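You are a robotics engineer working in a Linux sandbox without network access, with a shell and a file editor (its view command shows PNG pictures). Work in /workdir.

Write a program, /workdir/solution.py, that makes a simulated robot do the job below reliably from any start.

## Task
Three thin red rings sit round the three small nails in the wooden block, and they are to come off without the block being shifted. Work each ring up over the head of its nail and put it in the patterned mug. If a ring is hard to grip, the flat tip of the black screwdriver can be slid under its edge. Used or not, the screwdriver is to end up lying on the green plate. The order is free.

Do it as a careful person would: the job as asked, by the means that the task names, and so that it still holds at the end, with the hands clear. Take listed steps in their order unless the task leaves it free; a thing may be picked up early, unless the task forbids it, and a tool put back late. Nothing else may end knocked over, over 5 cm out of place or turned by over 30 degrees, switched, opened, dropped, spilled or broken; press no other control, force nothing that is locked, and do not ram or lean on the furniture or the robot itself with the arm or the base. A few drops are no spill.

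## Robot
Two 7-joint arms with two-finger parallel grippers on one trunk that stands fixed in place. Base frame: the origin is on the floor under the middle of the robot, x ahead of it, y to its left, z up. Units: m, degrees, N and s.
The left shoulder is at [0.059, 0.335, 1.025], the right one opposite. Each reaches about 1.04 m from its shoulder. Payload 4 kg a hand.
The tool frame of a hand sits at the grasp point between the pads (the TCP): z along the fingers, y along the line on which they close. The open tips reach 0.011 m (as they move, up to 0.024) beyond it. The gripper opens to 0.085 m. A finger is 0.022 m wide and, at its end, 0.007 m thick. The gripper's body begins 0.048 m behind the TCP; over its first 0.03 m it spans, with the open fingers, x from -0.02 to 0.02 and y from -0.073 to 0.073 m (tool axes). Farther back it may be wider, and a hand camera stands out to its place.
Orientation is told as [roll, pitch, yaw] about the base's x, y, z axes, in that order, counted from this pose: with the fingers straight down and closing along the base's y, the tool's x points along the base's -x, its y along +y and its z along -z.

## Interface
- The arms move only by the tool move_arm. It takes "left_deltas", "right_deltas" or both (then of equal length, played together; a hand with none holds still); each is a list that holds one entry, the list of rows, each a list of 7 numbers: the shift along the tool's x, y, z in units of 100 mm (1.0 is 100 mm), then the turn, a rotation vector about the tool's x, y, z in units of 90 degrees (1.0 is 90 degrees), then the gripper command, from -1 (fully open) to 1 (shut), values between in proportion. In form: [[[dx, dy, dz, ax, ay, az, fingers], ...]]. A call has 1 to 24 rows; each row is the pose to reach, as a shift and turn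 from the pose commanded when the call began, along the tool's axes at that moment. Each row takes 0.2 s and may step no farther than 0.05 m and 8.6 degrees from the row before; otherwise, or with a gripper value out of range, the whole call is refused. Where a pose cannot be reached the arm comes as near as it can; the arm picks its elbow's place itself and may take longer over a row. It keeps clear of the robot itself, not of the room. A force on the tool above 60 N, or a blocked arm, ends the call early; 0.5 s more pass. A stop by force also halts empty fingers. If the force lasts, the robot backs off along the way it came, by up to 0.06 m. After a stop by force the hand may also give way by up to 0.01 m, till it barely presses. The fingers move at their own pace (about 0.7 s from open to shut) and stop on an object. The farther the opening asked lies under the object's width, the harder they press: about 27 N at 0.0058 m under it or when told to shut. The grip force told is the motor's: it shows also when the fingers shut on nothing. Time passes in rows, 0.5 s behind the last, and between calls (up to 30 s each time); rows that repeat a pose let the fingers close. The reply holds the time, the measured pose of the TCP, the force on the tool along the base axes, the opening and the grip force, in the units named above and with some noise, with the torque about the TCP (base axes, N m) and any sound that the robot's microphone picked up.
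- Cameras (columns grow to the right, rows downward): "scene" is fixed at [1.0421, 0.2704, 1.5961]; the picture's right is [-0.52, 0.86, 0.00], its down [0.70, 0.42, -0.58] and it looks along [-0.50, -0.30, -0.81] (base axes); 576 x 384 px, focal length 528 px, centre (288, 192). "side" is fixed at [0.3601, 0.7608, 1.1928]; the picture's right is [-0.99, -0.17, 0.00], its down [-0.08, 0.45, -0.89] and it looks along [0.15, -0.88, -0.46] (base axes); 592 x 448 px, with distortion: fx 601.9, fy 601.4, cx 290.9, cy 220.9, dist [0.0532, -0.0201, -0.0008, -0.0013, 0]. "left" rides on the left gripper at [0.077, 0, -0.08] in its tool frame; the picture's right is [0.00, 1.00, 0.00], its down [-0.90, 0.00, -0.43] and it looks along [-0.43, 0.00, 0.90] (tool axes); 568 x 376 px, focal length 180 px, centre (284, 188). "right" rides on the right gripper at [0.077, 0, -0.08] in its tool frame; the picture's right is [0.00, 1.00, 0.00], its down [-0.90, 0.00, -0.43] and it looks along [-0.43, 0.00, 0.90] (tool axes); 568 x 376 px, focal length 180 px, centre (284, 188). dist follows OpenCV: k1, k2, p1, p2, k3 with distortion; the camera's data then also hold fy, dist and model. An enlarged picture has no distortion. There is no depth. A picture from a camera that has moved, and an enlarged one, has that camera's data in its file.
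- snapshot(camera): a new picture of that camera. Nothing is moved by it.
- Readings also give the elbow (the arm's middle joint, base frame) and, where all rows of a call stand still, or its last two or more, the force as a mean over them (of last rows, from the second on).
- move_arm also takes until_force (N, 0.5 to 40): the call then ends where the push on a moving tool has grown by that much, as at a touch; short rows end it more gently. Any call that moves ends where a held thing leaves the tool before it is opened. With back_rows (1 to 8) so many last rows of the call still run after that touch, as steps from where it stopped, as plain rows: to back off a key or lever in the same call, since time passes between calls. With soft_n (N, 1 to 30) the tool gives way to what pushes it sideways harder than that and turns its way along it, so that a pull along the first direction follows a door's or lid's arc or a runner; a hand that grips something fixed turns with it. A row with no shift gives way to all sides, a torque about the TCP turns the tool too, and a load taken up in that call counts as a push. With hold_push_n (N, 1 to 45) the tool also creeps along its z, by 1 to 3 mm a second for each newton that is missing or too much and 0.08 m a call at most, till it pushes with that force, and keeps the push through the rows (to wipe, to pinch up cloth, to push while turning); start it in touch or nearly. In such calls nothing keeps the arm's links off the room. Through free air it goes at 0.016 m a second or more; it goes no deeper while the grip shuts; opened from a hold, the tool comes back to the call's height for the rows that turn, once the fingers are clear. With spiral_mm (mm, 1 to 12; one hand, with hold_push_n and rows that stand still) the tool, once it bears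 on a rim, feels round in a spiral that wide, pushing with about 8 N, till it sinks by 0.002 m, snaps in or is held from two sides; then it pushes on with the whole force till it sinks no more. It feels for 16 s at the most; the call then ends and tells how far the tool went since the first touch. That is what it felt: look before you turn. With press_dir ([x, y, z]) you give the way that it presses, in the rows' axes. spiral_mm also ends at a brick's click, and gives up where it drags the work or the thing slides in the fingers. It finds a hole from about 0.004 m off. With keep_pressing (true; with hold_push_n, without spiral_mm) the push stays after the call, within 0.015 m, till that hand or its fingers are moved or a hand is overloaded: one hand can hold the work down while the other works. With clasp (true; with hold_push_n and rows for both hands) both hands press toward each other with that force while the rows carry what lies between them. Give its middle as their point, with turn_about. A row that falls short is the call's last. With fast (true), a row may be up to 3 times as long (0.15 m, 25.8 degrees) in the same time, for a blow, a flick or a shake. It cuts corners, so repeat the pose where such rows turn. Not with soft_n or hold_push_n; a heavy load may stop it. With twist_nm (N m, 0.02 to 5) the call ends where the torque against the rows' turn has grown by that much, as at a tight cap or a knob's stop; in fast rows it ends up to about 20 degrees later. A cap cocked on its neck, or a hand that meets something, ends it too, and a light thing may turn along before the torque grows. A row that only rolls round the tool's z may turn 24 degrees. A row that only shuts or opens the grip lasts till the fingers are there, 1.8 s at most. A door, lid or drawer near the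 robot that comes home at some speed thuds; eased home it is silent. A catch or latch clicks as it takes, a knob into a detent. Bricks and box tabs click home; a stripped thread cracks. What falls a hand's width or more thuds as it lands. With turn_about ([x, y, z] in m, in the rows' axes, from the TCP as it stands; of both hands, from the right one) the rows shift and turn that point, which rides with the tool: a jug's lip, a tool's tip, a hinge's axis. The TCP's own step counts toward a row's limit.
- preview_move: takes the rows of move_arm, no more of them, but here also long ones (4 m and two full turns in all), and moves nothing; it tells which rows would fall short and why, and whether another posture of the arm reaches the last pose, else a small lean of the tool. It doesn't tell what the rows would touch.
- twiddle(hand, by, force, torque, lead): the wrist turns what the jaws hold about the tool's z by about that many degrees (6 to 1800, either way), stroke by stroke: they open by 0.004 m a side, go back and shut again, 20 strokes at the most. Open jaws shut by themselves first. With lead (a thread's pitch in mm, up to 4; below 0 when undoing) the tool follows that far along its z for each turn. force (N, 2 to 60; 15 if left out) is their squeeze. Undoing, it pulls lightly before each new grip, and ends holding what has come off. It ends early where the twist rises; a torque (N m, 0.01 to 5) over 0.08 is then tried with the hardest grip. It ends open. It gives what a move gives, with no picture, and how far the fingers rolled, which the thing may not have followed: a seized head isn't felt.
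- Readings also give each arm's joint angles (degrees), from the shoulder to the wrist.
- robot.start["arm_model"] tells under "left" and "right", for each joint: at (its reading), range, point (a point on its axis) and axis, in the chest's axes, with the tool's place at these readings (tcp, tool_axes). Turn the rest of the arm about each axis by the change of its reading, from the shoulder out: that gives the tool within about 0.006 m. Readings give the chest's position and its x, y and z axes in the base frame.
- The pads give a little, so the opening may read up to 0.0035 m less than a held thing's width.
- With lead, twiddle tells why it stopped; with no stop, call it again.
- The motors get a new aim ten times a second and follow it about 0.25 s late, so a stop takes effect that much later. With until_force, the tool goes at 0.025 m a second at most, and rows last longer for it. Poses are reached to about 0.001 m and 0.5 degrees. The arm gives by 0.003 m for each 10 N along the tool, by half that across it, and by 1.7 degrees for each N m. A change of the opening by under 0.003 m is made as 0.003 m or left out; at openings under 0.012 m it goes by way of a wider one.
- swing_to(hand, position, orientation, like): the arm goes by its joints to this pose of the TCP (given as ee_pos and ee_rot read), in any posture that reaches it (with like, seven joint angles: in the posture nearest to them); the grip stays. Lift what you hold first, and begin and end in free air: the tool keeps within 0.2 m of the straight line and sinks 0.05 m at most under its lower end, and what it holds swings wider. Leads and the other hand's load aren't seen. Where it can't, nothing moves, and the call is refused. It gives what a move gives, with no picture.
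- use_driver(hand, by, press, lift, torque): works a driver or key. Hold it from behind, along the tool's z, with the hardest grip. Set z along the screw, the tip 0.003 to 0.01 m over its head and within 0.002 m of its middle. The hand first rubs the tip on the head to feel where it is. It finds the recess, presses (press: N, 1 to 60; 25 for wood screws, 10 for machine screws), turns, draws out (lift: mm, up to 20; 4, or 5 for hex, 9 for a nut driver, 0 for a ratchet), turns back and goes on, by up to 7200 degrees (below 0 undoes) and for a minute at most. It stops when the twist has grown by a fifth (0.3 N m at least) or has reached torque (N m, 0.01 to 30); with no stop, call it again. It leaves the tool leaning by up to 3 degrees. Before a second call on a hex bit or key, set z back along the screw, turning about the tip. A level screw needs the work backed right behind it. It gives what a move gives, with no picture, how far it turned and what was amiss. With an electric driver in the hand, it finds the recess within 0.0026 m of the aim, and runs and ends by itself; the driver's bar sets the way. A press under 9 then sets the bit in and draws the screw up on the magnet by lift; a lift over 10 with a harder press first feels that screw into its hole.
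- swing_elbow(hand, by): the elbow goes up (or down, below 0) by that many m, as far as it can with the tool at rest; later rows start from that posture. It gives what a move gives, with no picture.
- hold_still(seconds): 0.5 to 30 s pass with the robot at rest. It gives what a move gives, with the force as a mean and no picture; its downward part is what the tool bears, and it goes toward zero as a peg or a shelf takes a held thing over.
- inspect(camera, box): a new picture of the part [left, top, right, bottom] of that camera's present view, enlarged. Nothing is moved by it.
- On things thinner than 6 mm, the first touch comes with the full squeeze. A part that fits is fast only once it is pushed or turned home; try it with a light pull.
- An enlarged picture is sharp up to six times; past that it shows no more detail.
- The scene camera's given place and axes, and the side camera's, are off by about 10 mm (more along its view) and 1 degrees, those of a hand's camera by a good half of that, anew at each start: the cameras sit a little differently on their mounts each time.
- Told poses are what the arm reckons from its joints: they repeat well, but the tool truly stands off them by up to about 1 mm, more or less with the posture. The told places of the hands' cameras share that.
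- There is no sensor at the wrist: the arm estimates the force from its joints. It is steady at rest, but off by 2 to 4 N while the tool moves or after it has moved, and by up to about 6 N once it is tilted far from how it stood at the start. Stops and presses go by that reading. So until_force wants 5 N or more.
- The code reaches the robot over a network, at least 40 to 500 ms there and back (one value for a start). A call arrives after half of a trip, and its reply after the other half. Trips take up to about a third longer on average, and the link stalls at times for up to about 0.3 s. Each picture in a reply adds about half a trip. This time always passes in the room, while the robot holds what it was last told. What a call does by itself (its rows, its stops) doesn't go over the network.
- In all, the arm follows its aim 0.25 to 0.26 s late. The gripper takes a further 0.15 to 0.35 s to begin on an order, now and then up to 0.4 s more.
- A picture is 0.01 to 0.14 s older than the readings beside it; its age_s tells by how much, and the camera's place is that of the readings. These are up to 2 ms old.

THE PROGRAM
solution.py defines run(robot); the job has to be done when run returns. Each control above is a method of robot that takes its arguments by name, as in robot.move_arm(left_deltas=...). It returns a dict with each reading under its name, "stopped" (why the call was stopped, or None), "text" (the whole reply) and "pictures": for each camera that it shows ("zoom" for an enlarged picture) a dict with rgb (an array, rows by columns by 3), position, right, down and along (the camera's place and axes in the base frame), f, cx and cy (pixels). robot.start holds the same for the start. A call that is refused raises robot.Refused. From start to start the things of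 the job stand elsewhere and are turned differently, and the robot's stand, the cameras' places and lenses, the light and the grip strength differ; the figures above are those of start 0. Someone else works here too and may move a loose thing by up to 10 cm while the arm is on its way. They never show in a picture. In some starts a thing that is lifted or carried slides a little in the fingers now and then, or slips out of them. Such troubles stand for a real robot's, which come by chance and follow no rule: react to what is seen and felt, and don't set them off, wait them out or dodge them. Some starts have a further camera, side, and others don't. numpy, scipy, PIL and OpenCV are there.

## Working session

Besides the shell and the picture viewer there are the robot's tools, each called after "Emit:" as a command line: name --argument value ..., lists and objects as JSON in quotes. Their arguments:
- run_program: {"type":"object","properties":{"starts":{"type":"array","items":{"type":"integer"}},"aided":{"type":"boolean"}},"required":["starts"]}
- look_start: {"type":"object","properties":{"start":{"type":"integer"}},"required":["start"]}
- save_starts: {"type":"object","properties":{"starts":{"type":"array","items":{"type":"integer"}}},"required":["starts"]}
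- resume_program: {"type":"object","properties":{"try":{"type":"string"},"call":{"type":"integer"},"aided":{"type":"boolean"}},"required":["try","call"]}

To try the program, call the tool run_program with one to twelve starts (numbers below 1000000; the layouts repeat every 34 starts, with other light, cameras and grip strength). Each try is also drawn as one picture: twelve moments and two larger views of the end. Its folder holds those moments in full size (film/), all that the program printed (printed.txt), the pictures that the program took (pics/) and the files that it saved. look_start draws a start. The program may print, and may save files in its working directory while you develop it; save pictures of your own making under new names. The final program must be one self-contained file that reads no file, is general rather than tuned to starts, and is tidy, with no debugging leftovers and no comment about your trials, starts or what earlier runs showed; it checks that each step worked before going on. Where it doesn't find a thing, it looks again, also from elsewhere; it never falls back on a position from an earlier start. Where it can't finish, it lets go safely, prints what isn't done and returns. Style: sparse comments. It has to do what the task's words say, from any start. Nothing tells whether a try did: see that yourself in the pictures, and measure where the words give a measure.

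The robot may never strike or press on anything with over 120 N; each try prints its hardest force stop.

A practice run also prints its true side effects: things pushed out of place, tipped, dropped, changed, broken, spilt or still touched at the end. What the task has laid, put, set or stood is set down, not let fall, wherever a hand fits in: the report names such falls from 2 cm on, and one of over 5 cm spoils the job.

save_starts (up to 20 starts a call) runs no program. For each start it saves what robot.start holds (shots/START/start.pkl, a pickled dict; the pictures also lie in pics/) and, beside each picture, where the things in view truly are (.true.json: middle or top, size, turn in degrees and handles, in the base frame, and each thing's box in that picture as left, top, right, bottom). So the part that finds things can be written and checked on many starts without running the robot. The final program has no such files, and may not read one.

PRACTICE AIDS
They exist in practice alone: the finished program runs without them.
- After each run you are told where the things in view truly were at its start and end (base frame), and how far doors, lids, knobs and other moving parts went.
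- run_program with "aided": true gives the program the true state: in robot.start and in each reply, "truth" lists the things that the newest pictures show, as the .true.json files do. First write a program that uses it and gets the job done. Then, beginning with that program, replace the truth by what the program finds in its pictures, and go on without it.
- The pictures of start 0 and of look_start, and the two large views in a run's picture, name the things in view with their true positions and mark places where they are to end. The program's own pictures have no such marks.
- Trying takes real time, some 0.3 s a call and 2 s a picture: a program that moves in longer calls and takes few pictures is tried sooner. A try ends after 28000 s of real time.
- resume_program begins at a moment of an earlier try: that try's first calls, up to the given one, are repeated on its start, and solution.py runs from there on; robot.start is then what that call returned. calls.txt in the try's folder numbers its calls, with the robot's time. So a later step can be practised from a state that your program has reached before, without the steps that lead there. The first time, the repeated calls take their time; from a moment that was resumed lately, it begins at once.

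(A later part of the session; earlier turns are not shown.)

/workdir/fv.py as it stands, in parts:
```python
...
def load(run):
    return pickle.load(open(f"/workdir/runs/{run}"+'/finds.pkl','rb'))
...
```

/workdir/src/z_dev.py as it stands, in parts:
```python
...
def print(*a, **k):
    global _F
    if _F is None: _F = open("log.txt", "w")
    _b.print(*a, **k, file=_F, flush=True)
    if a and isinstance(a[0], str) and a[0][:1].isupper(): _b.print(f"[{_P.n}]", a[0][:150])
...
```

```bash
cd /workdir && cat src/d_bench.py; cat src/z_dev.py; cat exp/cock.txt; cat exp/drop.txt
```

```text
def disc_distance(points, centre, radius, top):
    return np.hypot(np.maximum(apart(points, centre) - radius, 0), np.maximum(points[:, 2] - top, 0))


class Bench:
    """What is known of the things on the table, and the choice of hand poses among them."""

    def __init__(self):
        self.table = 0.0
        self.places = {}
        self.rings = []
        self.mug_handle = None
        self.mishaps = []

    @property
    def cruise(self):
        """A height of the TCP at which the hand passes over all the job's things."""
        return self.table + BLOCK_H + 0.078

    def set_block(self, rings):
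        self.table = rings[0, 2] - RING_H / 2 - BLOCK_H
        self.places[BLOCK] = Fit(rings.mean(axis=0), heading(rings[2] - rings[0]))

    def spot(self, kind):
        p = self.places[kind].p
        return at_height(p, (self.ground(p) if kind is DRIVER else self.table) + kind.height)

    def frame(self, kind):
        return Pose(self.spot(kind), turn(self.places[kind].yaw))

    def nails(self):
        return placed(np.outer([-1, 0, 1], [NAIL_PITCH, 0, 0]), self.frame(BLOCK))

    def ground(self, p):
        return self.table + np.interp(apart(p, self.places[PLATE].p), *PLATE_PROFILE, right=0.0)

    def off_block(self, points):
        top, R = self.frame(BLOCK)
        half = np.array([BLOCK_L, BLOCK_W, BLOCK_H]) / 2
        return norm(np.maximum(np.abs((points - top) @ R + half * UP) - half, 0), axis=-1)

    def ring_place(self, view, pixel):
        """Where a ring seen at this pixel lies: on the block, the plate or the table."""
        p = view.onto(pixel, self.table + BLOCK_H + RING_H / 2)
        if self.off_block(p) > RING_H:
            for _ in range(3):
                p = view.onto(pixel, self.ground(p) + RING_H / 2)
        return p

    def clearance(self, points, ignore):
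        points = points[points[:, 2] < self.cruise]
        mug, (grip, R) = self.spot(MUG), self.frame(DRIVER)
        handle = mug, MUG_R + 0.03
        if self.mug_handle is not None:
            handle = mug + (MUG_R + 0.015) * turn(self.mug_handle)[:, 0], 0.015
        gaps = [self.off_block(points), disc_distance(points, mug, MUG_R, mug[2]),
                disc_distance(points, *handle, mug[2] - 0.01)]
        gaps += [disc_distance(points, nail, HEAD_R, nail[2] + NAIL_H) for nail in self.nails()]
        gaps += [disc_distance(points, ring.p, RING_R, ring.p[2] + RING_H) for ring in self.rings]
        over_plate = apart(points, self.places[PLATE].p) < PLATE_R + 0.003
        if ignore is not DRIVER:
            local = (points - grip) @ R
            along = np.clip(local[:, 0], HANDLE_PROFILE[0][0], DRIVER_TIP)
            gaps.append(norm(local - np.outer(along, [1, 0, 0]), axis=1)
                        - np.interp(along, *HANDLE_PROFILE, right=0.004))
        gaps.append(np.where(over_plate, points[:, 2] - self.ground(points), 1.0))
        return np.min(gaps, initial=1.0)

    def hides(self, point, eye):
        sight, mug = np.linspace(point, eye, 16)[2:], self.spot(MUG)
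        return min(self.off_block(sight).min(), disc_distance(sight, mug, MUG_R, mug[2]).min()) < 0.008

    def known_room(self, arm):
        """Half-planes bounding the area spanned by the shoulder and the things: beyond it may be a wall."""
        corners = [placed(block_outline().points, self.frame(BLOCK)), self.spot(MUG) + MUG_R * spokes(8),
                   self.spot(PLATE) + PLATE_R * spokes(16), arm.shoulder + 0.15 * spokes(6),
                   self.spot(DRIVER) + 0.05 * spokes(6)]
        return ConvexHull(np.vstack(corners)[:, :2]).equations

    def mistrust(self, poses):
        """A cost for holding the hand as it was held when something went wrong at the same place."""
        return sum(max(0, 3 - angle_between(mishap.R, poses[-1].R) / 30) for mishap in self.mishaps
                   if min(apart(mishap.p, [pose.p for pose in poses[-2:]])) < 0.03)

    def transit(self, arm, poses):
        """Up, across and down to the first pose, then straight on through the others."""
        if apart(arm.pose.p, poses[0].p) < 0.03:
            return poses
        z = min(max(arm.pose.p[2], poses[0].p[2]), self.cruise)
        low = [pose for pose in (arm.pose, poses[0]) if pose.p[2] < z - 0.005]
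        return [raised_to(pose, z) for pose in low] + poses

    def choose(self, arm, options, body, ignore=None):
        """Of (cost, poses) options, the best that the arm can follow with room around `body`."""
        room = self.known_room(arm)
        queue = [(cost + arm.effort(poses), i, False, poses) for i, (cost, poses) in enumerate(options)]
        queue = [entry for entry in queue if np.isfinite(entry[0])]
        heapq.heapify(queue)
        refused = []
        while queue and len(refused) < 12:
            cost, i, weighed, poses = heapq.heappop(queue)
            if any(angle_between(R, poses[-1].R) < 10 for R in refused):
                continue
            way = self.transit(arm, poses)
            if weighed:
                if arm.can_follow(way):
                    return poses
                refused.append(poses[-1].R)
                continue
            end = placed(body, poses[-1])
            gap = self.clearance(end, ignore)
            if gap > 0.002:
                gap = self.clearance(np.vstack([placed(body, pose) for pose in arm.route(way, 0.02)]), ignore)
            if gap > 0.002:
                outside = (end[:, :2] @ room[:, :2].T + room[:, 2]).max()
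                cost += max(0, 0.008 - gap) / 0.002 + max(0, outside) / 0.03 + self.mistrust(poses)
                heapq.heappush(queue, (cost, i, True, poses))
        raise NoWay(f"the {arm.name} arm has no clear way")

    def vantage(self, arm, point, z, stance=None):
        """A pose at height z from which the hand camera sees the point."""
        options = []
        for option in product(range(-180, 180, 20), range(-32, 33, 8), range(-32, 33, 8)):
            if norm(option[1:]) > 36:
                continue
            R = facing(option)
            off = np.subtract(option, option[:1] + (0, 0) if stance is None else stance)
            pose = backed_to(Pose(point - 0.045 * R[:, 0], R), z)
            options.append((abs(wrap(off[0])) / 20 + norm(off[1:]) / 8, [pose]))
        return self.choose(arm, options, hand_points(arm.width))

    def rest_plan(self, arm):
        """A pose high up in front of the arm's own shoulder."""
        options = [(abs(x - 0.33) / 0.05 + lean / 15,
                    [Pose(at_height(arm.shoulder + [x, 0, 0], self.table + 0.385), facing((yaw, lean, 0)))])
                   for x, yaw, lean in product((0.33, 0.39), range(-180, 180, 20), (0, 15))]
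        return self.choose(arm, options, hand_points(arm.width))

    def ring_plan(self, arm, ring):
        """Poses over a ring and just short of the surface under it, with both fingertips level."""
        fingers, options = hand_points(RING_OPEN), []
        yaws = self.places[BLOCK].yaw + np.arange(0, 360, 10)
        if ring.yaw is not None:
            yaws = ring.yaw + np.arange(-20, 21, 10)
        for yaw, pitch in product(yaws, (-10, -6, -3, 0, 3, 6, 10, 15, 22)):
            R = turn(yaw, pitch) @ DOWN
            if self.hides(ring.p, at_height(ring.p, self.cruise) + R @ arm.mount.p):
                continue
            lowest = (fingers @ R[2]).min()
            for along_pad in (0.0, -0.006, 0.006):
                pinch = R @ [along_pad, 0, tip_reach(RING_OPEN)]
                cost = abs(pitch) / 5 + abs(along_pad) / 0.004 + (pinch[2] - lowest) / 0.001
                ready = Pose(at_height(ring.p - pinch, ring.p[2] - RING_H / 2 + 0.008 - lowest), R)
                if pinch[2] - lowest < 0.0022:
                    options.append((cost, [raised_to(ready, self.cruise), ready]))
        return self.choose(arm, options, fingers)

    def mug_plan(self, arm):
        """Poses with the mug in full view, and with the fingertips just above its mouth."""
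        mouth, options = self.spot(MUG), []
        for yaw, pitch in product(range(0, 360, 10), range(-8, 25, 4)):
            R = turn(yaw, pitch) @ DOWN
            centre = mouth - 0.006 * R[:, 2]
            hover = backed_to(Pose(centre - 0.014 * R[:, 0], R), self.cruise)
            options.append((abs(pitch) / 8, [hover, Pose(at_height(centre, mouth[2] + 0.038), R)]))
        return self.choose(arm, options, hand_points(arm.width))

    def driver_plan(self, arm):
        """Poses over the handle and astride it, the fingertips as deep as the table allows."""
        (grip, level), fingers, options = self.frame(DRIVER), hand_points(DRIVER_OPEN), []
        for flip, roll, pitch in product((0, 180), range(-30, 31, 3), range(-15, 51, 5)):
            R = level @ turn(flip, 0, roll) @ turn(0, pitch) @ DOWN
            pose = backed_to(Pose(grip, R), grip[2] - HANDLE_R + 0.0035 - (fingers @ R[2]).min())
            depth = tip_reach(2 * HANDLE_R) - norm(pose.p - grip)
            if depth > 0.001:
                cost = max(0, 0.012 - depth) / 0.003 + abs(roll) / 15 + abs(pitch) / 15
                options.append((cost, [backed_to(pose, self.cruise), pose]))
        return self.choose(arm, options, fingers, DRIVER)

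    def plate_plan(self, arm, held):
        """A low way round the block to the plate for a screwdriver that sits at `held` in the tool frame."""
        along, options = self.frame(BLOCK).R[:, 0], []
        for yaw, roll, pitch in product(range(0, 360, 15), range(-20, 21, 5), (0, -4)):
            R = turn(yaw, pitch, roll) @ held.R.T
            p = self.spot(PLATE) - DRIVER_OFFSET * turn(yaw)[:, 0]
            ready = Pose(at_height(p, self.table + DRIVER_REST + 0.014) - R @ held.p, R)
            if not np.isfinite(arm.effort([ready])):
                continue
            for rise, share in ((0.026, 0.0), (0.026, 0.7), (0.026, 1.0), (0.06, 0.0), (0.115, 0.0)):
                hover = shifted(ready, rise * UP)
                corner = arm.pose.p + share * along * (along @ (hover.p - arm.pose.p))
                cost = abs(roll) / 8 + abs(pitch) / 4 + share / 2 + rise / 0.03
                options.append((cost, [Pose(at_height(corner, hover.p[2]), arm.pose.R), hover, ready]))
        body = np.vstack([hand_points(arm.width), placed(driver_points(0.02), held)])
        return self.choose(arm, options, body, DRIVER)

    def driver_on_plate(self):
        ends = placed(np.outer([-0.03, DRIVER_MIDDLE, DRIVER_TIP - 0.03], [1, 0, 0]), self.frame(DRIVER))
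        return np.all(apart(ends, self.spot(PLATE)) < [PLATE_R, PLATE_R / 2, PLATE_R + 0.01])


# ---- development hook (not part of the final program) ----
import pickle as _pickle, time as _time, sys as _sys
_LOG = []
_TRUTH_FOR = ()
import builtins as _b
_F = None
def print(*a, **k):
    global _F
    if _F is None: _F = open("log.txt", "w")
    _b.print(*a, **k, file=_F, flush=True)
    if a and isinstance(a[0], str) and a[0][:1].isupper(): _b.print(f"[{_P.n}]", a[0][:150])
class _Proxy:
    def __init__(s, robot):
        s._r = robot; s.n = 0; s.truth = None; s.last = {t['name']: t for t in robot.start.get('truth') or []}
    def __getattr__(s, k):
        v = getattr(s._r, k)
        if k in ("start", "Refused"): return v
        def call(**kw):
            r = v(**kw); s.n += 1
            if r.get("truth"):
                s.truth = r["truth"]
                for t in s.truth:
                    if t["name"] in ("mug", "plate", "flat screwdriver", "blocking with nails", "kettle"):
                        o = s.last.get(t["name"], t)
                        if apart(o["centre"], t["centre"]) > 0.004 and (t["name"] != "flat screwdriver" or abs(t["centre"][2] - o["centre"][2]) < 0.002 and t["centre"][2] < 0.69):
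                            print(f"MOVED t={r.get('time')} {t['name']} {o['centre']} {o['yaw']} -> {t['centre']} {t['yaw']}")
                        s.last[t["name"]] = t
            if k == "move_arm":
                n = "left" if "left_deltas" in kw else "right"
                print(f"  [{s.n}] t={r['time']} {n[0]} rows={len(kw[n+'_deltas'][0])} g={kw.get('until_force')} p={r[n+'_ee_pos']} r={r[n+'_ee_rot']} F={r[n+'_wrist_force']} w={r[n+'_grip_width']} f={r[n+'_finger_force']} j7={r[n+'_joint angles'][6]}"
                      + (f" STOP {r['stopped'].replace('the force on the tool changed by as much as was asked', 'touch').split(';')[0]}" if r["stopped"] else "") + (" TEXT " + " ".join(l for l in r["text"].splitlines() if "sound" in l.lower() or "heard" in l.lower()) if "sound" in r["text"].lower() or "heard" in r["text"].lower() else ""))
            elif k == "preview_move":
                if "every row is in" not in r["text"]: print(f"  [{s.n}] preview {r['text'][:500]!r}")
            return r
        return call
def _wrap(name):
    f = globals()[name]
    def g(view, near, search, **kw):
        t = _time.process_time(); out = f(view, near, search, **kw)
        tr = ""
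        key = {"find_ring": "hose washer", "find_cocked_ring": "hose washer", "find_mug": "mug", "find_plate": "plate", "find_driver": "flat screwdriver", "find_block": "blocking with nails"}.get(name)
        true = None
        if _P.truth and key and out is not None:
            c = [np.array(t_["centre"]) + {"mug": -0.016, "flat screwdriver": -0.06}.get(key, 0) * turn(t_.get("yaw") or 0)[:, 0] for t_ in _P.truth if t_["name"] == key]
            if c:
                true = min(c, key=lambda p: apart(p, out.p)); tr = f" ERR {np.round((out.p - true)[:2] * 1000, 1)}"
        o = None if out is None else np.round(out, 4) if name == "find_nail_head" else f"{np.round(out.p, 4)} yaw={out.yaw or 0:.1f} gr={out.growth*1000:.1f} sup={out.support:.2f}"
        if _sys._getframe(1).f_code.co_name != "calibrate" or out is None: print(f"  [{_P.n}] {name} s={search} -> {o}{tr} ({_time.process_time()-t:.1f}s)")
        _LOG.append(dict(n=_P.n, name=name, picture=view.picture, eye=view.eye, axes=view.axes, hidden=view.hidden, near=near, search=search, truth=_P.truth, out=None if out is None else tuple(out)))
        if _P.truth and name in _TRUTH_FOR:
            for t_ in _P.truth:
                if t_["name"] == key:
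                    p = np.array(t_["centre"]) + {"mug": -0.016, "flat screwdriver": -0.06}.get(key, 0) * turn(t_.get("yaw") or 0)[:, 0]
                    if np.abs(p - near)[:2].max() < search: return Fit(at_height(p, near[2]), t_.get("yaw") or 0, 0, 1)
            return None
        return out
    globals()[name] = g
    return g
for _n in ("find_ring", "find_cocked_ring", "find_nail_head", "find_mug", "find_plate", "find_driver", "find_block"): _wrap(_n)
BLOCK, PLATE, MUG, DRIVER = (k._replace(find=globals()[k.find.__name__]) for k in (BLOCK, PLATE, MUG, DRIVER))
_ds = driver_slide
def driver_slide(view, grip, yaw):
    out = _ds(view, grip, yaw); print(f"  [{_P.n}] driver_slide {out:.4f}")
    _pickle.dump([dict(n=_P.n, name="grip", picture=view.picture, eye=view.eye, axes=view.axes, hidden=view.hidden, near=grip, yaw=yaw, search=0, truth=_P.truth, out=None)], open("grip.pkl", "wb"))
    return out
_solve = solve_mount
def solve_mount(s, r):
    out = _solve(s, r); print("  mount", len(s), np.round(out[0][:3] * 1000, 1), np.round(np.degrees(out[0][3:]), 2), "rings", np.round(out[1], 4).tolist(), "miss", round(out[2] * 1000, 2)); return out
def _trace(cls, names):
    for n in names:
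        def mk(n, f):
            def g(self, *a, **k):
                t = _time.process_time()
                if cls is Job: print(f"{n} {[getattr(x, 'name', '') for x in a]}")
                out = f(self, *a, **k)
                if cls is Bench: print(f"  {n}: {np.round(out[-1].p, 4)} stance {np.round(stance_of(out[-1].R))} ({_time.process_time()-t:.1f}s)")
                return out
            return g
        setattr(cls, n, mk(n, getattr(cls, n)))
_trace(Job, ["calibrate", "locate", "pick_driver", "lay_driver", "pick_ring", "drop_ring", "search_rings", "recover", "set_down"])
_trace(Bench, ["rest_plan", "vantage", "ring_plan", "mug_plan", "driver_plan", "plate_plan"])
_run = run
def run(robot):
    global _P
    for _c in ("left", "right"):
        if _c not in robot.start["pictures"]: robot.start["pictures"][_c] = robot.snapshot(camera=_c)["pictures"][_c]
    _P = _Proxy(robot); _P.truth = robot.start.get("truth")
    try:
        _run(_P)
    finally:
        _pickle.dump(_LOG, open("finds.pkl", "wb"))

_drop = Job.drop_ring
_OFFS = [(0.0055, 0), (-0.0055, 0), (0, 0.006), (0.007, 0), (-0.004, 0.004)]
def _faulty(self):
    arm = self.arm
    if _OFFS and min(apart(self.bench.nails(), arm.pose.p)) < 0.012:
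        off = _OFFS.pop(0); print(f"FAULT cock {off}")
        arm.move([shifted(arm.pose, arm.pose.R[:, :2] @ off), shifted(arm.pose, arm.pose.R[:, :2] @ off - 0.006 * UP)], 0.002)
        arm.set_fingers(0.04); arm.move([shifted(arm.pose, 0.02 * UP)]); arm.set_fingers(RING_GRIP); arm.check_load()
    _drop(self)
Job.drop_ring = _faulty
_drop = Job.drop_ring
_SPOTS = [("mug", 0.052, 0), ("block", 0.022, 0), ("mug", 0.06, 75), ("mug", 0.056, -80)]
def _faulty(self):
    if _SPOTS:
        what, d, a = _SPOTS.pop(0); b, arm = self.bench, self.arm
        away = turn(heading(b.spot(MUG) - b.spot(BLOCK)) + a)[:, 0]
        side = b.frame(BLOCK).R[:, 1]; side = side * np.sign(side @ (arm.shoulder - b.spot(BLOCK)))
        p = b.spot(MUG) + d * away if what == "mug" else b.spot(BLOCK) + (BLOCK_W / 2 + d) * side
        print("FAULT drop at", np.round(p, 3))
        self.rise(arm); self.go([Pose(at_height(p, b.cruise - 0.02), arm.pose.R)])
        arm.set_fingers(0.03); arm.set_fingers(RING_GRIP); arm.check_load()
    _drop(self)
Job.drop_ring = _faulty
```

```bash
cd /workdir && cat src/b_vision.py
```

```text
class View:
    """A picture with its camera; `fix` (shift, rotation vector) corrects the told camera pose."""

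    def __init__(self, picture, fix=None, hand=()):
        self.picture = picture
        self.f = picture["f"]
        self.centre = np.array([picture["cx"], picture["cy"]]) - 0.5
        self.eye, self.axes = camera_pose(picture, np.zeros(6) if fix is None else fix)
        rgb = np.asarray(picture["rgb"], np.float32)
        r, g, b = cv2.split(np.log(cv2.GaussianBlur(rgb, (0, 0), 0.7) + 8))
        self.light = (r + g + b) / 3
        self.red = np.minimum(r - 2 * g + b, r - g - 0.2)
        self.green = g - r
        self.grey = b - r
        self.black = 4.5 * self.grey - 5 * self.green - self.light
        self.hidden = np.zeros(r.shape, np.uint8)
        for part in hand:
            corners = np.clip(self.project(part), -2e4, 2e4).astype(np.int32)
            cv2.fillConvexPoly(self.hidden, cv2.convexHull(corners), 1)

    def project(self, points):
        local = (points - self.eye) @ self.axes
        return self.centre + self.f * local[..., :2] / np.maximum(local[..., 2:], 1e-3)

    def ray(self, pixel):
        return np.append((pixel - self.centre) / self.f, 1.0)

    def onto(self, pixel, z):
        return hit_level(self.eye, self.axes @ self.ray(pixel), z)

    def grain(self, point):
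        """The size of a pixel at this point."""
        return max((point - self.eye) @ self.axes[:, 2], 0.02) / self.f

    def sample(self, field, points, blur=0.0):
        """A field's values at a 2-D array of points; NaN where they are not in sight."""
        sigma = min(blur / self.grain(points.reshape(-1, 3).mean(axis=0)), 4.0)
        if sigma > 0.4:
            field = cv2.GaussianBlur(field, (0, 0), sigma)
        field = np.where(self.hidden, np.nan, field).astype(np.float32)
        return cv2.remap(field, self.project(points).astype(np.float32), None, cv2.INTER_LINEAR,
                         borderMode=cv2.BORDER_CONSTANT, borderValue=np.nan)

    def red_blobs(self):
        """Centre and width, in pixels, of each red patch."""
        mask = ((self.red > 0.08) & (self.hidden == 0)).astype(np.uint8)
        mask = cv2.morphologyEx(mask, cv2.MORPH_CLOSE, np.ones((3, 3), np.uint8))
        blobs = []
        for contour in cv2.findContours(mask, cv2.RETR_EXTERNAL, cv2.CHAIN_APPROX_NONE)[0]:
            centre, radius = cv2.minEnclosingCircle(contour)
            if len(contour) >= 8:
                blobs.append((np.array(centre), 2 * radius + 1))
        return blobs


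def camera_pose(picture, fix):
    axes = np.column_stack([picture["right"], picture["down"], picture["along"]])
    eye = np.asarray(picture["position"]) + axes @ fix[:3]
    return eye, axes @ Rotation.from_rotvec(fix[3:]).as_matrix()


def hit_level(eye, direction, z):
    return eye + direction * (z - eye[2]) / min(direction[2], -1e-3)


def circle(radius, n=32, thickness=0.0):
    return Outline(radius * spokes(n), spokes(n), thickness)


def block_outline():
    normals = np.repeat(spokes(4).round(), [6, 14, 6, 14], axis=0)
    along = np.concatenate([np.linspace(-0.9, 0.9, n) for n in (6, 14, 6, 14)])
    points = normals + np.cross(UP, normals) * along[:, None]
    return Outline(points * [BLOCK_L / 2, BLOCK_W / 2, 0], normals, BLOCK_H)


class Grid:
    """A level patch of a view, on which the contrast between pairs of offsets is scored."""

    def __init__(self, view, field, centre, half, margin, step):
        self.step, self.pad = step, int(np.ceil(margin / step)) + 1
        n = int(np.ceil(half / step))
        ticks = np.arange(-n - self.pad, n + self.pad + 1) * step
        x, y = np.meshgrid(ticks, ticks, indexing="ij")
        points = centre + np.stack([x, y, 0 * x], axis=-1)
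        self.values = view.sample(field, points, blur=step / 2)
        self.points = points[self.pad:-self.pad, self.pad:-self.pad]

    def at(self, offset):
        i, j = np.rint(offset[:2] / self.step).astype(int) + self.pad
        return self.values[i:i + len(self.points), j:j + len(self.points)]

    def contrast(self, high, low, full, either_way=False):
        """Mean of high minus low, with `full` contrast counting 1 and unseen pairs 0."""
        total = 0.0
        for a, b in zip(high, low):
            d = np.clip((self.at(a) - self.at(b)) / full, -1, 1)
            total = total + np.where(d == d, np.abs(d) if either_way else d, 0)
        return total / len(high)

    def edge(self, outline, gap, full, yaw=0.0):
        inner, outer = ((outline.points + d * outline.normals) @ turn(yaw).T for d in (-gap, gap))
        return self.contrast(inner, outer, full)

    def best(self, score):
        index = np.unravel_index(np.argmax(score), score.shape)
        return self.points[index], score[index]


def fit_outline(view, field, outline, p, reach, least, yaw=0.0):
    """Snap an outline to the edge where the field falls off outward by at least `least`."""
    p = np.array(p, float)
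    step = max(reach / 12, view.grain(p) / 2)
    growth = 0.0
    for shrink in (1.0, 1.0, 0.6):
        n = max(int(reach * shrink / step), 3) + 3
        arms, normals = outline.points @ turn(yaw).T, outline.normals @ turn(yaw).T
        # The far half of a slab's silhouette is its top edge, the near half its foot.
        lift = np.outer(np.sign(np.sum(normals * (p + arms - view.eye), axis=1)) * outline.thickness / 2, UP)
        steps = np.arange(-n, n + 1) * step
        rays = (p + arms + lift)[:, None] + normals[:, None] * (growth + steps)[:, None]
        values = view.sample(field, rays, blur=step / 2)
        fall = np.nan_to_num(values[:, :-4] - values[:, 4:])
        peak = np.clip(fall.argmax(axis=1), 1, fall.shape[1] - 2)
        before, top, after = (fall[np.arange(len(fall)), peak + k] for k in (-1, 0, 1))
        between = np.clip((after - before) / np.maximum(4 * top - 2 * (before + after), 1e-6), -1, 1)
        offsets = growth + steps[peak + 2] + between * step
        seen = (top > least) & (before != 0) & (after != 0)
        if seen.sum() < 8:
            return Fit(p, yaw, growth, 0.0)
        lever = np.cross(arms, normals)[:, 2]
        design = np.column_stack([normals[:, :2], lever / 0.05, np.ones(len(arms))])
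        tolerance = max(reach / 6, view.grain(p))
        weights = seen.astype(float)
        for scale in (4, 2, 1, 1, 0.5, 0.5):
            lhs = design.T * weights
            change = np.linalg.solve(lhs @ design + np.diag([0.01, 0.01, 0.01, 1]), lhs @ offsets)
            misfit = offsets - design @ change
            weights = seen / (1 + (misfit / (scale * tolerance)) ** 2) ** 2
        p[:2] += change[:2]
        yaw += np.degrees(change[2] / 0.05)
        growth = change[3]
    return Fit(p, yaw, growth, np.mean(seen & (np.abs(misfit) < tolerance)))


def edge_directions(view, *patch):
    """A grid of complex numbers: twice the angle of the local slope, with a size near 1 at a sharp edge."""
    power, square = 0.04 ** 2, 0j
    for field in (view.light, 2 * view.green, 2 * view.grey):
        grid = Grid(view, field, *patch)
        dx, dy = np.gradient(grid.values)
        slope = np.nan_to_num(dx + 1j * dy)
        power, square = power + np.abs(slope) ** 2, square + slope ** 2
    grid.values = (gaussian_filter(square, 0.8) / gaussian_filter(power, 0.8)).astype(np.complex64)
    return grid


def edge_along(edges, points, yaw):
    """How well edges at these offsets run in the direction `yaw`; negative where they run across it."""
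    return -(sum(map(edges.at, points)) * np.complex64(np.exp(-2j * np.radians(yaw)))).real / len(points)


def line(x, y, yaw):
    return np.column_stack(np.broadcast_arrays(x, y, 0.0)) @ turn(yaw).T


def find_ring_row(view):
    """Three evenly spaced rings in a level line; their known spacing gives the distance."""
    best, row = 0.08, None
    for trio in combinations(sorted(view.red_blobs(), key=lambda b: -b[1])[:20], 3):
        rays = np.array([view.onto(pixel, view.eye[2] - 1) - view.eye for pixel, _ in trio])
        order = np.argsort(norm(rays - rays.mean(axis=0), axis=1))[[1, 0, 2]]
        rays, widths = rays[order], np.array([width for _, width in trio])[order]
        length = max(norm(rays[2] - rays[0]), 1e-6)
        points = view.eye + rays * 2 * NAIL_PITCH / length
        sizes = widths * [view.grain(p) for p in points] / (2 * RING_R)
        error = norm(rays[1] - (rays[0] + rays[2]) / 2) / length
        if error < best and 0.6 < sizes.min() and sizes.max() < 1.6:
            best, row = error, points
    return row


def find_ring(view, near, search):
    step = max(0.0006, search / 40)
    grid = Grid(view, view.red, near, search, RING_R + 0.004, step)
    score = grid.edge(circle(RING_R, 24), 0.0025, 0.5) - 0.1 * apart(grid.points, near) / search
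    fit = fit_outline(view, view.red, circle(RING_R, 40, RING_H), grid.best(score)[0], 0.003, 0.08)
    return fit._replace(yaw=None) if fit.support > 0.45 and abs(fit.growth) < 0.003 else None


def find_cocked_ring(view, near, search):
    """A ring that leans or hangs shows as a red streak; the yaw points to its low side."""
    grid = Grid(view, view.red, near + UP * RING_R, search + RING_R, 0, 0.0005)
    points = grid.points[grid.at(np.zeros(2)) > 0.08]
    if len(points) < 200:
        return None
    axes = np.linalg.eigh(np.cov(points.T))[1]
    low, high = np.percentile(points @ axes, [0.5, 99.5], axis=0)
    _, width, length = (high - low) / (2 * RING_R)
    if not 0.8 < length < 1.35:
        return None
    p = at_height(axes @ (low + high) / 2, near[2])
    # Seen from its high side the streak is thin, from its low side broad or even round.
    near_side = view.eye - p if width > 0.85 * length else axes[:, 1] * (axes[:, 1] @ (view.eye - p))
    return Fit(p, heading(near_side if width > 0.62 else -near_side))


def find_nail_head(view, near, search):
    grid = Grid(view, view.grey, near, search, HEAD_R + 0.002, 0.0004)
    p, score = grid.best(grid.edge(circle(HEAD_R, 24), 0.0012, 0.4))
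    fit = fit_outline(view, view.grey, circle(HEAD_R, 24, 0.001), p, 0.0015, 0.08)
    return fit.p if score > 0.35 and fit.support > 0.5 and abs(fit.growth) < 0.001 else None


def block_scores(view, near, search, step):
    grid = Grid(view, -view.grey, near, search, 0.16, step)
    return grid, np.max([grid.edge(block_outline(), 0.012, 0.4, yaw) for yaw in range(0, 180, 6)], axis=0)


def find_block(view, near, search):
    grid = Grid(view, -view.grey, near, search, 0.16, 0.004)
    p, _, yaw = max((grid.best(grid.edge(block_outline(), 0.012, 0.4, yaw)) + (yaw,)
                     for yaw in range(0, 180, 4)), key=lambda found: found[1])
    fit = fit_outline(view, -view.grey, block_outline(), p - UP * BLOCK_H / 2, 0.018, 0.12, yaw)
    good = fit.support > 0.5 and abs(fit.growth) < 0.004
    return fit._replace(p=at_height(fit.p, near[2])) if good else None


def plate_scores(view, near, search, step):
    grid = Grid(view, view.green, near, search, PLATE_R + 0.01, step)
    return grid, grid.edge(circle(PLATE_R), 0.008, 0.2)


def find_plate(view, near, search):
    grid, score = plate_scores(view, near, search, 0.004)
    fit = fit_outline(view, view.green, circle(PLATE_R, 60), grid.best(score)[0], 0.012, 0.05)
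    return fit if fit.support > 0.35 and abs(fit.growth) < 0.007 else None


def mug_scores(view, near, search, step):
    grid = Grid(view, view.light, near, search, MUG_R + 0.008, step)
    rim = spokes(24) * (MUG_R + MUG_BORE) / 2
    score = 0.6 * grid.contrast(rim, spokes(24) * 0.025, 0.3)
    score += 0.2 * grid.contrast(rim, spokes(24) * 0.012, 0.6)
    score += 0.2 * grid.contrast(rim, spokes(24) * (MUG_R + 0.005), 0.15)
    return grid, score


def rim_scores(view, near, search, step):
    edges = edge_directions(view, near, search, MUG_R, step)
    return edges, sum(edges.at(radius * spoke) * np.complex64(complex(spoke[0], -spoke[1]) ** 2)
                      for spoke in spokes(48) for radius in (MUG_BORE, MUG_R)).real / 96


def find_mug(view, near, search, least=0.3):
    grid, hollow = mug_scores(view, near, search, 0.0015)
    p, _ = grid.best(hollow + rim_scores(view, near, search, 0.0015)[1])
    grid, rim = rim_scores(view, p, 0.004, 0.0005)
    p, support = grid.best(rim)
    return Fit(p, support=support) if support > least else None


def find_mug_handle(view, mouth):
    """The heading of a pale bar with sharp sides that stands off the mug's wall, if it is plain to see."""
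    patch = mouth - 0.012 * UP, 0, 0.07, 0.001
    edges, pale = edge_directions(view, *patch), Grid(view, view.light + 3 * view.grey, *patch)
    along, scores = np.linspace(0.042, 0.056, 6), {}
    for yaw in range(0, 360, 3):
        sharp = [edge_along(edges, line(along, y, yaw), yaw) for y in (-0.006, 0.006)]
        body = [pale.contrast(line(along, 0, yaw), line(along, y, yaw), 0.3) for y in (-0.014, 0.014)]
        scores[yaw] = np.min(sharp) + np.min(body)
    yaw = max(scores, key=scores.get)
    return yaw if scores[yaw] > 0.9 else None


def driver_matches(view, near, search, step, yaws):
    """For each yaw, the score of a black handle with sharp sides and butt, and a thin shaft in line."""
    patch = near, search, DRIVER_TIP, step
    edges, black = edge_directions(view, *patch), Grid(view, view.black, *patch)
    on_handle, on_shaft = np.linspace(-0.036, 0.05, 9), np.linspace(0.068, 0.158, 8)
    for yaw in yaws:
        row, straight = partial(line, yaw=yaw), partial(edge_along, edges, yaw=yaw)
        # Seen at a slant, a round thing covers more of the level plane.
        slant = np.abs((near - view.eye) @ turn(yaw)) / (view.eye - near)[2]
        sides = np.hypot(1, slant[1]) * np.array([-1, 1])
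        handle = [straight(row(on_handle, side * np.interp(on_handle, *HANDLE_PROFILE))) for side in sides]
        shaft = [straight(row(on_shaft, side * 0.0028)) for side in sides]
        butt = -straight(row(HANDLE_PROFILE[0][0] - 0.009 * slant[0], [-0.006, 0, 0.006]))
        body = [black.contrast(row(on_handle[:7:2], side * 0.009), row(on_handle[:7:2], side * 0.022), 0.5)
                for side in sides]
        neck = [black.contrast(row([0.04, 0.052], 0), row([0.072, 0.085], side * 0.011), 0.5) for side in sides]
        border = black.contrast(row(on_shaft[1::2], -0.008), row(on_shaft[1::2], 0.008), 0.8, True)
        yield edges, (0.25 * np.minimum(*handle) + 0.3 * np.minimum(*shaft) + 0.14 * butt
                      + 0.06 * sum(body) + 0.19 * np.minimum(*neck) - 0.12 * border)


def driver_scores(view, near, search, step):
    grids, scores = zip(*driver_matches(view, near, search, step, range(0, 360, 6)))
    return grids[0], np.max(scores, axis=0)


def find_driver(view, near, search):
    p, yaw = near, 0.0
    for reach, step, turns in ((search, 0.002, np.arange(-180, 180, 3)), (0.015, 0.001, np.arange(-4, 4.5, 0.5))):
        found = [grid.best(score) for grid, score in driver_matches(view, p, reach, step, yaw + turns)]
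        index = np.argmax([score for _, score in found])
        (p, score), yaw = found[index], yaw + turns[index]
    from_above = apart(view.eye, p) < 0.9 * (view.eye - p)[2]
    return Fit(p, yaw, 0.0, score) if score > 0.58 and from_above else None


def driver_slide(view, grip, yaw):
    """How far a gripped screwdriver lies, along itself, from where it is taken to be."""
    grid, score = next(driver_matches(view, grip, 0.1, 0.002, [yaw]))
    aside = np.abs((grid.points - grip) @ turn(yaw)[:, 1]) > 0.006
    return apart(grid.best(score - aside)[0], grip)


BLOCK = Kind("block", BLOCK_H, 0.15, block_scores, find_block)
PLATE = Kind("plate", PLATE_H, PLATE_R, plate_scores, find_plate)
MUG = Kind("mug", MUG_H, MUG_R, mug_scores, find_mug)
DRIVER = Kind("screwdriver", HANDLE_R, DRIVER_TIP, driver_scores, find_driver)


def likely_places(kind, views, near, search=0.48, count=3):
    """Where several views agree on a thing, best first."""
    step, total = 0.004, 0.0
    for view in views:
        grid, score = kind.scores(view, near, search, step)
        score = np.maximum(score, 0).astype(np.float32) ** 2
        total = total + cv2.dilate(score, np.ones((7, 7), np.uint8))
    total = cv2.GaussianBlur(total, (0, 0), 2) / (1 + (apart(grid.points, near) / 0.35) ** 2)
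    places = []
    for _ in range(count):
        places.append(grid.best(total)[0])
        total[apart(grid.points, places[-1]) < 0.07] = 0
    return places


def solve_mount(sightings, rings):
    """The correction to a hand camera's pose, and the rings' places, from (view, pixel, ring) triples."""
    def places(x):
        return np.column_stack([x[7:].reshape(-1, 2), np.full(len(rings), x[6])])

    def residuals(x):
        points = places(x)
        misses = [x[:6] / 0.012, [(apart(points[0], points[2]) - 2 * NAIL_PITCH) / 0.001]]
        for view, pixel, index in sightings:
            eye, axes = camera_pose(view.picture, x[:6])
            local = (points[index] - eye) @ axes
            misses.append((local - view.ray(pixel) * local[2])[:2] / 0.0004)
        return np.concatenate(misses)

    result = least_squares(residuals, np.r_[np.zeros(6), rings[0, 2], rings[:, :2].ravel()], x_scale=0.01)
    return result.x[:6], places(result.x), 0.0004 * np.abs(result.fun[7:]).max()
```

```bash
cd /workdir && ls; ls runs 2>/dev/null | tail; cat lg.sh; d=$(ls -d */029* 2>/dev/null | head -3); echo $d
```

```text
build.sh
cr.py
ds.py
ed.py
ev.py
exp
fv.py
hv.py
lg.sh
mont.py
nd.py
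old_driver.txt
pics
runs
shots
solution.py
src
start0
summ.py
summ2.py
summ3.py
t1.py
t10.py
t11.py
t12.py
t13.py
t14.py
t15.py
t16.py
t17.py
t18.py
t19.py
t2.py
t20.py
t21.py
t22.py
t23.py
t24.py
t3.py
t4.py
t5.py
t6.py
t7.py
t8.py
t9.py
tile.py
v
025_start72
026_start72
027_start72
028_start90
028_start91
028_start92
028_start93
029_start94
029_start95
029_start96
#!/bin/bash
# lg.sh run from to : compact log between call numbers
awk -v a=$2 -v b=$3 '{ if (match($0,/^  \[[0-9]+\]/)) n=substr($0,4,RLENGTH-4)+0; if (n>=a && n<=b) print }' /workdir/runs/$1/log.txt | sed 's/ rows=[0-9]*//; s/g=None //; s/XXXX//; s/ yaw=-\?0.0//; s/ ([0-9.]*s)$//; s/stopped in row//; s/([a-z]* hand)//' | awk '!(/preview/ && p){print} {p=/preview/}' | cut -c1-${4:-140}
runs/029_start94 runs/029_start95 runs/029_start96
```

```bash
cd /workdir && grep -n "Setback\|FAULT" runs/029_start94/log.txt | head -30; grep -n "preview" runs/029_start94/log.txt | head -8 | cut -c1-600
```

```text
80:FAULT cock (0.0055, 0)
85:Setback: the ring slipped out of the fingers.
146:FAULT cock (-0.0055, 0)
151:Setback: the ring slipped out of the fingers.
207:FAULT cock (0, 0.006)
212:Setback: the ring slipped out of the fingers.
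238:Setback: the left arm has no clear way.
263:Setback: the left arm has no clear way.
288:Setback: the left arm has no clear way.
313:Setback: the left arm has no clear way.
338:Setback: the left arm has no clear way.
363:Setback: the left arm has no clear way.
388:Setback: the left arm has no clear way.
413:Setback: the left arm has no clear way.
438:Setback: the left arm has no clear way.
463:Setback: the left arm has no clear way.
488:Setback: the left arm has no clear way.
513:Setback: the left arm has no clear way.
538:Setback: the left arm has no clear way.
563:Setback: the left arm has no clear way.
588:Setback: the left arm has no clear way.
613:Setback: the left arm has no clear way.
638:Setback: the left arm has no clear way.
226:  [201] preview 'left hand would fall short: row 14, 15, 16, 17, 18, 19 (row 14: joint 7 at its end (1 is at the shoulder); short by 0.003 m and 107.0 degrees; another posture of the arm reaches the last pose)'
227:  [202] preview 'left hand would fall short: row 14, 15, 16, 17, 18, 19, 20 (row 14: joint 7 at its end (1 is at the shoulder); short by 0.002 m and 103.0 degrees; another posture of the arm reaches the last pose)'
228:  [203] preview 'left hand would fall short: row 14, 15, 16, 17, 18, 19, 20, 21 (row 14: joint 7 at its end (1 is at the shoulder); short by 0.002 m and 105.0 degrees; another posture of the arm reaches the last pose)'
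229:  [204] preview 'left hand would fall short: row 13, 14, 15, 16, 17, 18, 19, 20, 21 (row 13: joint 7 at its end (1 is at the shoulder); short by 0.002 m and 110.0 degrees; another posture of the arm reaches the last pose)'
230:  [205] preview 'left hand would fall short: row 14, 15, 16, 17, 18, 19 (row 14: joint 7 at its end (1 is at the shoulder); short by 0.002 m and 98.0 degrees; another posture of the arm reaches the last pose)'
231:  [206] preview 'left hand would fall short: row 14, 15, 16, 17, 18, 19 (row 14: joint 7 at its end (1 is at the shoulder); short by 0.002 m and 106.0 degrees; another posture of the arm reaches the last pose)'
232:  [207] preview 'left hand would fall short: row 14, 15, 16, 17, 18, 19 (row 14: joint 7 at its end (1 is at the shoulder); short by 0.002 m and 109.0 degrees; another posture of the arm reaches the last pose)'
233:  [208] preview 'left hand would fall short: row 14, 15, 16, 17, 18, 19 (row 14: joint 7 at its end (1 is at the shoulder); short by 0.002 m and 100.0 degrees; another posture of the arm reaches the last pose)'
```

```bash
cd /workdir && sed -n 195,265p runs/029_start94/log.txt | cut -c1-220; python - <<'E'
import pickle,glob
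s=pickle.load(open(glob.glob('shots/0/start.pkl')[0],'rb'))
print(s['arm_model']['left'])
E
```

```text
  [176] t=263.2 l rows=9 g=None p=[0.5594, 0.0202, 0.8251] r=[-0.2, -0.1, -54.9] F=[-0.7, 0.7, 1.6] w=0.0365 f=0.0 j7=-130.5
  [177] find_ring s=0.015 -> [0.5585 0.0212 0.7491] yaw=0.0 gr=-0.2 sup=0.85 ERR [ 0.5 -0.8] (0.0s)
  ring_plan: [0.5585 0.0212 0.7784] stance [-55.   0.   0.] (0.4s)
  [179] t=265.6 l rows=1 g=None p=[0.5592, 0.0214, 0.8139] r=[0.2, 0.1, -55.3] F=[-0.6, 0.3, 0.4] w=0.0365 f=0.0 j7=-129.9
  [180] t=268.0 l rows=8 g=8 p=[0.5582, 0.0213, 0.778] r=[0.2, 0.1, -55.3] F=[0.3, 0.9, 0.6] w=0.0365 f=0.1 j7=-128.7
  [181] t=271.2 l rows=20 g=5 p=[0.5589, 0.0217, 0.77] r=[-0.2, -0.1, -55.3] F=[-1.2, 0.8, 2.2] w=0.0365 f=0.1 j7=-128.2 STOP stopped in row 12 (left hand): touch
  [182] t=272.3 l rows=1 g=None p=[0.5588, 0.0215, 0.7709] r=[-0.2, -0.1, -55.3] F=[-1.2, 0.9, 0.3] w=0.0365 f=0.1 j7=-128.2
  [183] t=274.1 l rows=3 g=None p=[0.5588, 0.0215, 0.7711] r=[-0.2, -0.1, -54.8] F=[-0.5, 1.8, 0.3] w=0.0243 f=10.7 j7=-128.6
  [184] find_ring s=0.005 -> [0.5578 0.0216 0.7504] yaw=0.0 gr=-0.2 sup=0.65 ERR [-0.2 -1.4] (0.0s)
  [184] find_nail_head s=0.008 -> [0.5583 0.0205 0.7708] (0.0s)
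  [185] t=276.6 l rows=5 g=None p=[0.5588, 0.0201, 0.7778] r=[-0.2, -0.1, -54.8] F=[-0.8, 2.2, 0.8] w=0.0243 f=10.8 j7=-129.0
  [186] t=279.4 l rows=10 g=6 p=[0.56, 0.0206, 0.8058] r=[-0.2, -0.2, -54.8] F=[0.8, 1.5, 0.7] w=0.0243 f=11.0 j7=-130.1
FAULT cock (0, 0.006)
  [187] t=281.7 l rows=7 g=None p=[0.5648, 0.024, 0.7989] r=[-0.2, -0.1, -54.8] F=[-0.5, 1.2, -0.7] w=0.0243 f=11.4 j7=-129.6
  [188] t=283.5 l rows=3 g=None p=[0.5647, 0.024, 0.7989] r=[-0.2, -0.1, -54.8] F=[-0.5, 1.1, -0.7] w=0.0401 f=0.1 j7=-129.6
  [189] t=284.6 l rows=1 g=None p=[0.5648, 0.024, 0.8192] r=[-0.2, -0.2, -54.8] F=[-1.3, 0.4, -0.5] w=0.0401 f=0.0 j7=-130.3
  [190] t=286.4 l rows=3 g=None p=[0.5649, 0.024, 0.819] r=[-0.2, -0.2, -54.8] F=[-1.1, 0.4, -0.4] w=0.0199 f=0.1 j7=-130.3
Setback: the ring slipped out of the fingers.
recover []
  [191] t=288.3 l rows=3 g=None p=[0.564, 0.0244, 0.8191] r=[-0.2, -0.2, -54.8] F=[-1.3, 0.4, 0.6] w=0.0279 f=0.0 j7=-130.2
  [192] t=289.4 l rows=1 g=None p=[0.5643, 0.0239, 0.825] r=[-0.2, -0.2, -54.8] F=[-1.3, 0.8, -1.2] w=0.0279 f=0.2 j7=-130.5
search_rings []
  vantage: [0.5247 0.0383 0.9283] stance [-60.   0.   0.] (0.4s)
  [194] t=291.6 l rows=3 g=None p=[0.5248, 0.0379, 0.9285] r=[0.0, -0.1, -60.3] F=[-0.4, 0.5, -0.3] w=0.0279 f=0.2 j7=-128.3
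  [195] find_block s=0.02 -> [0.5025 0.0775 0.7473] yaw=134.9 gr=-0.7 sup=0.97 ERR [ 0.5 -0.5] (0.1s)
  [196] find_mug s=0.02 -> None (0.1s)
  [197] find_mug s=0.13 -> None (0.1s)
  [199] find_ring s=0.015 -> None (0.0s)
  [199] find_cocked_ring s=0.015 -> [0.5629 0.0214 0.7491] yaw=40.8 gr=0.0 sup=0.00 ERR [ 1.9 -2.6] (0.0s)
pick_ring []
  [200] t=296.4 l rows=3 g=None p=[0.5247, 0.038, 0.9286] r=[0.0, 0.0, -60.2] F=[-0.3, 0.5, -0.1] w=0.0359 f=0.0 j7=-128.4
  [201] preview 'left hand would fall short: row 14, 15, 16, 17, 18, 19 (row 14: joint 7 at its end (1 is at the shoulder); short by 0.003 m and 107.0 degrees; another posture of the arm reaches the last pose)'
  [202] preview 'left hand would fall short: row 14, 15, 16, 17, 18, 19, 20 (row 14: joint 7 at its end (1 is at the shoulder); short by 0.002 m and 103.0 degrees; another posture of the arm reaches the last pose)'
  [203] preview 'left hand would fall short: row 14, 15, 16, 17, 18, 19, 20, 21 (row 14: joint 7 at its end (1 is at the shoulder); short by 0.002 m and 105.0 degrees; another posture of the arm reaches the last pose)'
  [204] preview 'left hand would fall short: row 13, 14, 15, 16, 17, 18, 19, 20, 21 (row 13: joint 7 at its end (1 is at the shoulder); short by 0.002 m and 110.0 degrees; another posture of the arm reaches the last pose
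  [205] preview 'left hand would fall short: row 14, 15, 16, 17, 18, 19 (row 14: joint 7 at its end (1 is at the shoulder); short by 0.002 m and 98.0 degrees; another posture of the arm reaches the last pose)'
  [206] preview 'left hand would fall short: row 14, 15, 16, 17, 18, 19 (row 14: joint 7 at its end (1 is at the shoulder); short by 0.002 m and 106.0 degrees; another posture of the arm reaches the last pose)'
  [207] preview 'left hand would fall short: row 14, 15, 16, 17, 18, 19 (row 14: joint 7 at its end (1 is at the shoulder); short by 0.002 m and 109.0 degrees; another posture of the arm reaches the last pose)'
  [208] preview 'left hand would fall short: row 14, 15, 16, 17, 18, 19 (row 14: joint 7 at its end (1 is at the shoulder); short by 0.002 m and 100.0 degrees; another posture of the arm reaches the last pose)'
  [209] preview 'left hand would fall short: row 14, 15, 16, 17, 18, 19, 20 (row 14: joint 7 at its end (1 is at the shoulder); short by 0.002 m and 104.0 degrees; another posture of the arm reaches the last pose)'
  [210] preview 'left hand would fall short: row 14, 15, 16, 17, 18, 19, 20, 21 (row 14: joint 6, 7 at its end (1 is at the shoulder); short by 0.003 m and 109.0 degrees; another posture of the arm reaches the last pose)
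  [211] preview 'left hand would fall short: row 13, 14, 15, 16, 17, 18, 19, 20, 21 (row 13: joint 7 at its end (1 is at the shoulder); short by 0.002 m and 114.0 degrees; another posture of the arm reaches the last pose
  [212] preview 'left hand would fall short: row 14, 15, 16, 17, 18, 19 (row 14: joint 6, 7 at its end (1 is at the shoulder); short by 0.003 m and 110.0 degrees; another posture of the arm reaches the last pose)'
Setback: the left arm has no clear way.
recover []
  [213] t=302.4 l rows=3 g=None p=[0.5247, 0.038, 0.9286] r=[0.0, 0.0, -60.2] F=[-0.3, 0.6, 0.0] w=0.0359 f=0.0 j7=-128.4
search_rings []
  vantage: [0.5247 0.0383 0.9283] stance [-60.   0.   0.] (0.3s)
  [215] t=304.1 l rows=1 g=None p=[0.5251, 0.039, 0.9283] r=[0.0, 0.0, -60.2] F=[0.0, 0.7, 0.2] w=0.0359 f=0.0 j7=-128.3
  [216] find_block s=0.02 -> [0.5028 0.0774 0.7473] yaw=134.8 gr=-0.7 sup=0.97 ERR [ 0.8 -0.6] (0.1s)
  [217] find_mug s=0.02 -> None (0.1s)
  [218] find_mug s=0.13 -> None (0.1s)
  [220] find_ring s=0.015 -> None (0.0s)
  [220] find_cocked_ring s=0.015 -> [0.5628 0.0216 0.7491] yaw=41.0 gr=0.0 sup=0.00 ERR [ 1.8 -2.4] (0.0s)
pick_ring []
  [221] t=308.6 l rows=3 g=None p=[0.5251, 0.0389, 0.9284] r=[0.0, 0.0, -60.2] F=[-0.1, 0.6, 0.2] w=0.0359 f=0.0 j7=-128.3
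  [222] preview 'left hand would fall short: row 14, 15, 16, 17, 18, 19 (row 14: joint 7 at its end (1 is at the shoulder); short by 0.002 m and 108.0 degrees; another posture of the arm reaches the last pose)'
  [223] preview 'left hand would fall short: row 14, 15, 16, 17, 18, 19, 20 (row 14: joint 7 at its end (1 is at the shoulder); short by 0.002 m and 104.0 degrees; another posture of the arm reaches the last pose)'
  [224] preview 'left hand would fall short: row 13, 14, 15, 16, 17, 18, 19, 20, 21 (row 13: joint 7 at its end (1 is at the shoulder); short by 0.002 m and 110.0 degrees; another posture of the arm reaches the last pose
  [225] preview 'left hand would fall short: row 14, 15, 16, 17, 18, 19 (row 14: joint 7 at its end (1 is at the shoulder); short by 0.002 m and 99.0 degrees; another posture of the arm reaches the last pose)'
  [226] preview 'left hand would fall short: row 14, 15, 16, 17, 18, 19, 20, 21 (row 14: joint 7 at its end (1 is at the shoulder); short by 0.002 m and 105.0 degrees; another posture of the arm reaches the last pose)'
  [227] preview 'left hand would fall short: row 14, 15, 16, 17, 18, 19 (row 14: joint 7 at its end (1 is at the shoulder); short by 0.002 m and 100.0 degrees; another posture of the arm reaches the last pose)'
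  [228] preview 'left hand would fall short: row 14, 15, 16, 17, 18, 19, 20, 21 (row 14: joint 7 at its end (1 is at the shoulder); short by 0.002 m and 108.0 degrees; another posture of the arm reaches the last pose)'
  [229] preview 'left hand would fall short: row 13, 14, 15, 16, 17, 18, 19, 20, 21 (row 13: joint 7 at its end (1 is at the shoulder); short by 0.002 m and 107.0 degrees; another posture of the arm reaches the last pose
  [230] preview 'left hand would fall short: row 13, 14, 15, 16, 17, 18, 19, 20, 21 (row 13: joint 6, 7 at its end (1 is at the shoulder); short by 0.003 m and 113.0 degrees; another posture of the arm reaches the last p
  [231] preview 'left hand would fall short: row 14, 15, 16, 17, 18, 19 (row 14: joint 7 at its end (1 is at the shoulder); short by 0.002 m and 110.0 degrees; another posture of the arm reaches the last pose)'
  [232] preview 'left hand would fall short: row 14, 15, 16, 17, 18, 19, 20 (row 14: joint 7 at its end (1 is at the shoulder); short by 0.002 m and 105.0 degrees; another posture of the arm reaches the last pose)'
  [233] preview 'left hand would fall short: row 14, 15, 16, 17, 18, 19 (row 14: joint 6, 7 at its end (1 is at the shoulder); short by 0.002 m and 103.0 degrees; another posture of the arm reaches the last pose)'
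Setback: the left arm has no clear way.
recover []
  [234] t=314.5 l rows=3 g=None p=[0.5251, 0.0389, 0.9284] r=[0.0, 0.0, -60.2] F=[0.0, 0.6, 0.2] w=0.0359 f=0.1 j7=-128.3
{'at': [-9.61, 16.55, -22.2, 90.7, 6.45, 73.95, 166.24], 'range': [[-175.0, 175.0], [-126.0, 126.0], [-175.0, 175.0], [2.0, 145.0], [-175.0, 175.0], [-117.0, 117.0], [-175.0, 175.0]], 'point': [[0.06, 0.33, -0.1284], [0.0591, 0.3353, 0.0], [0.1171, 0.3516, 0.2017], [0.1749, 0.3554, 0.404], [0.3684, 0.3023, 0.3473], [0.4674, 0.2783, 0.3182], [0.4676, 0.2781, 0.1507]], 'axis': [[0.0, 0.0, -1.0], [-0.1669, 0.986, 0.0], [0.2808, 0.0475, 0.9586], [0.2026, 0.9733, -0.1076], [0.9347, -0.2249, -0.2753], [0.2341, 0.9722, 0.0003], [0.0012, 0.0, -1.0]], 'slides': [False, False, False, False, False, False, False], 'tcp': [0.4677, 0.2781, 0.0087], 'tool_axes': [[-1.0, -0.0038, -0.0012], [-0.0038, 1.0, 0.0], [0.0012, 0.0, -1.0]]}
```

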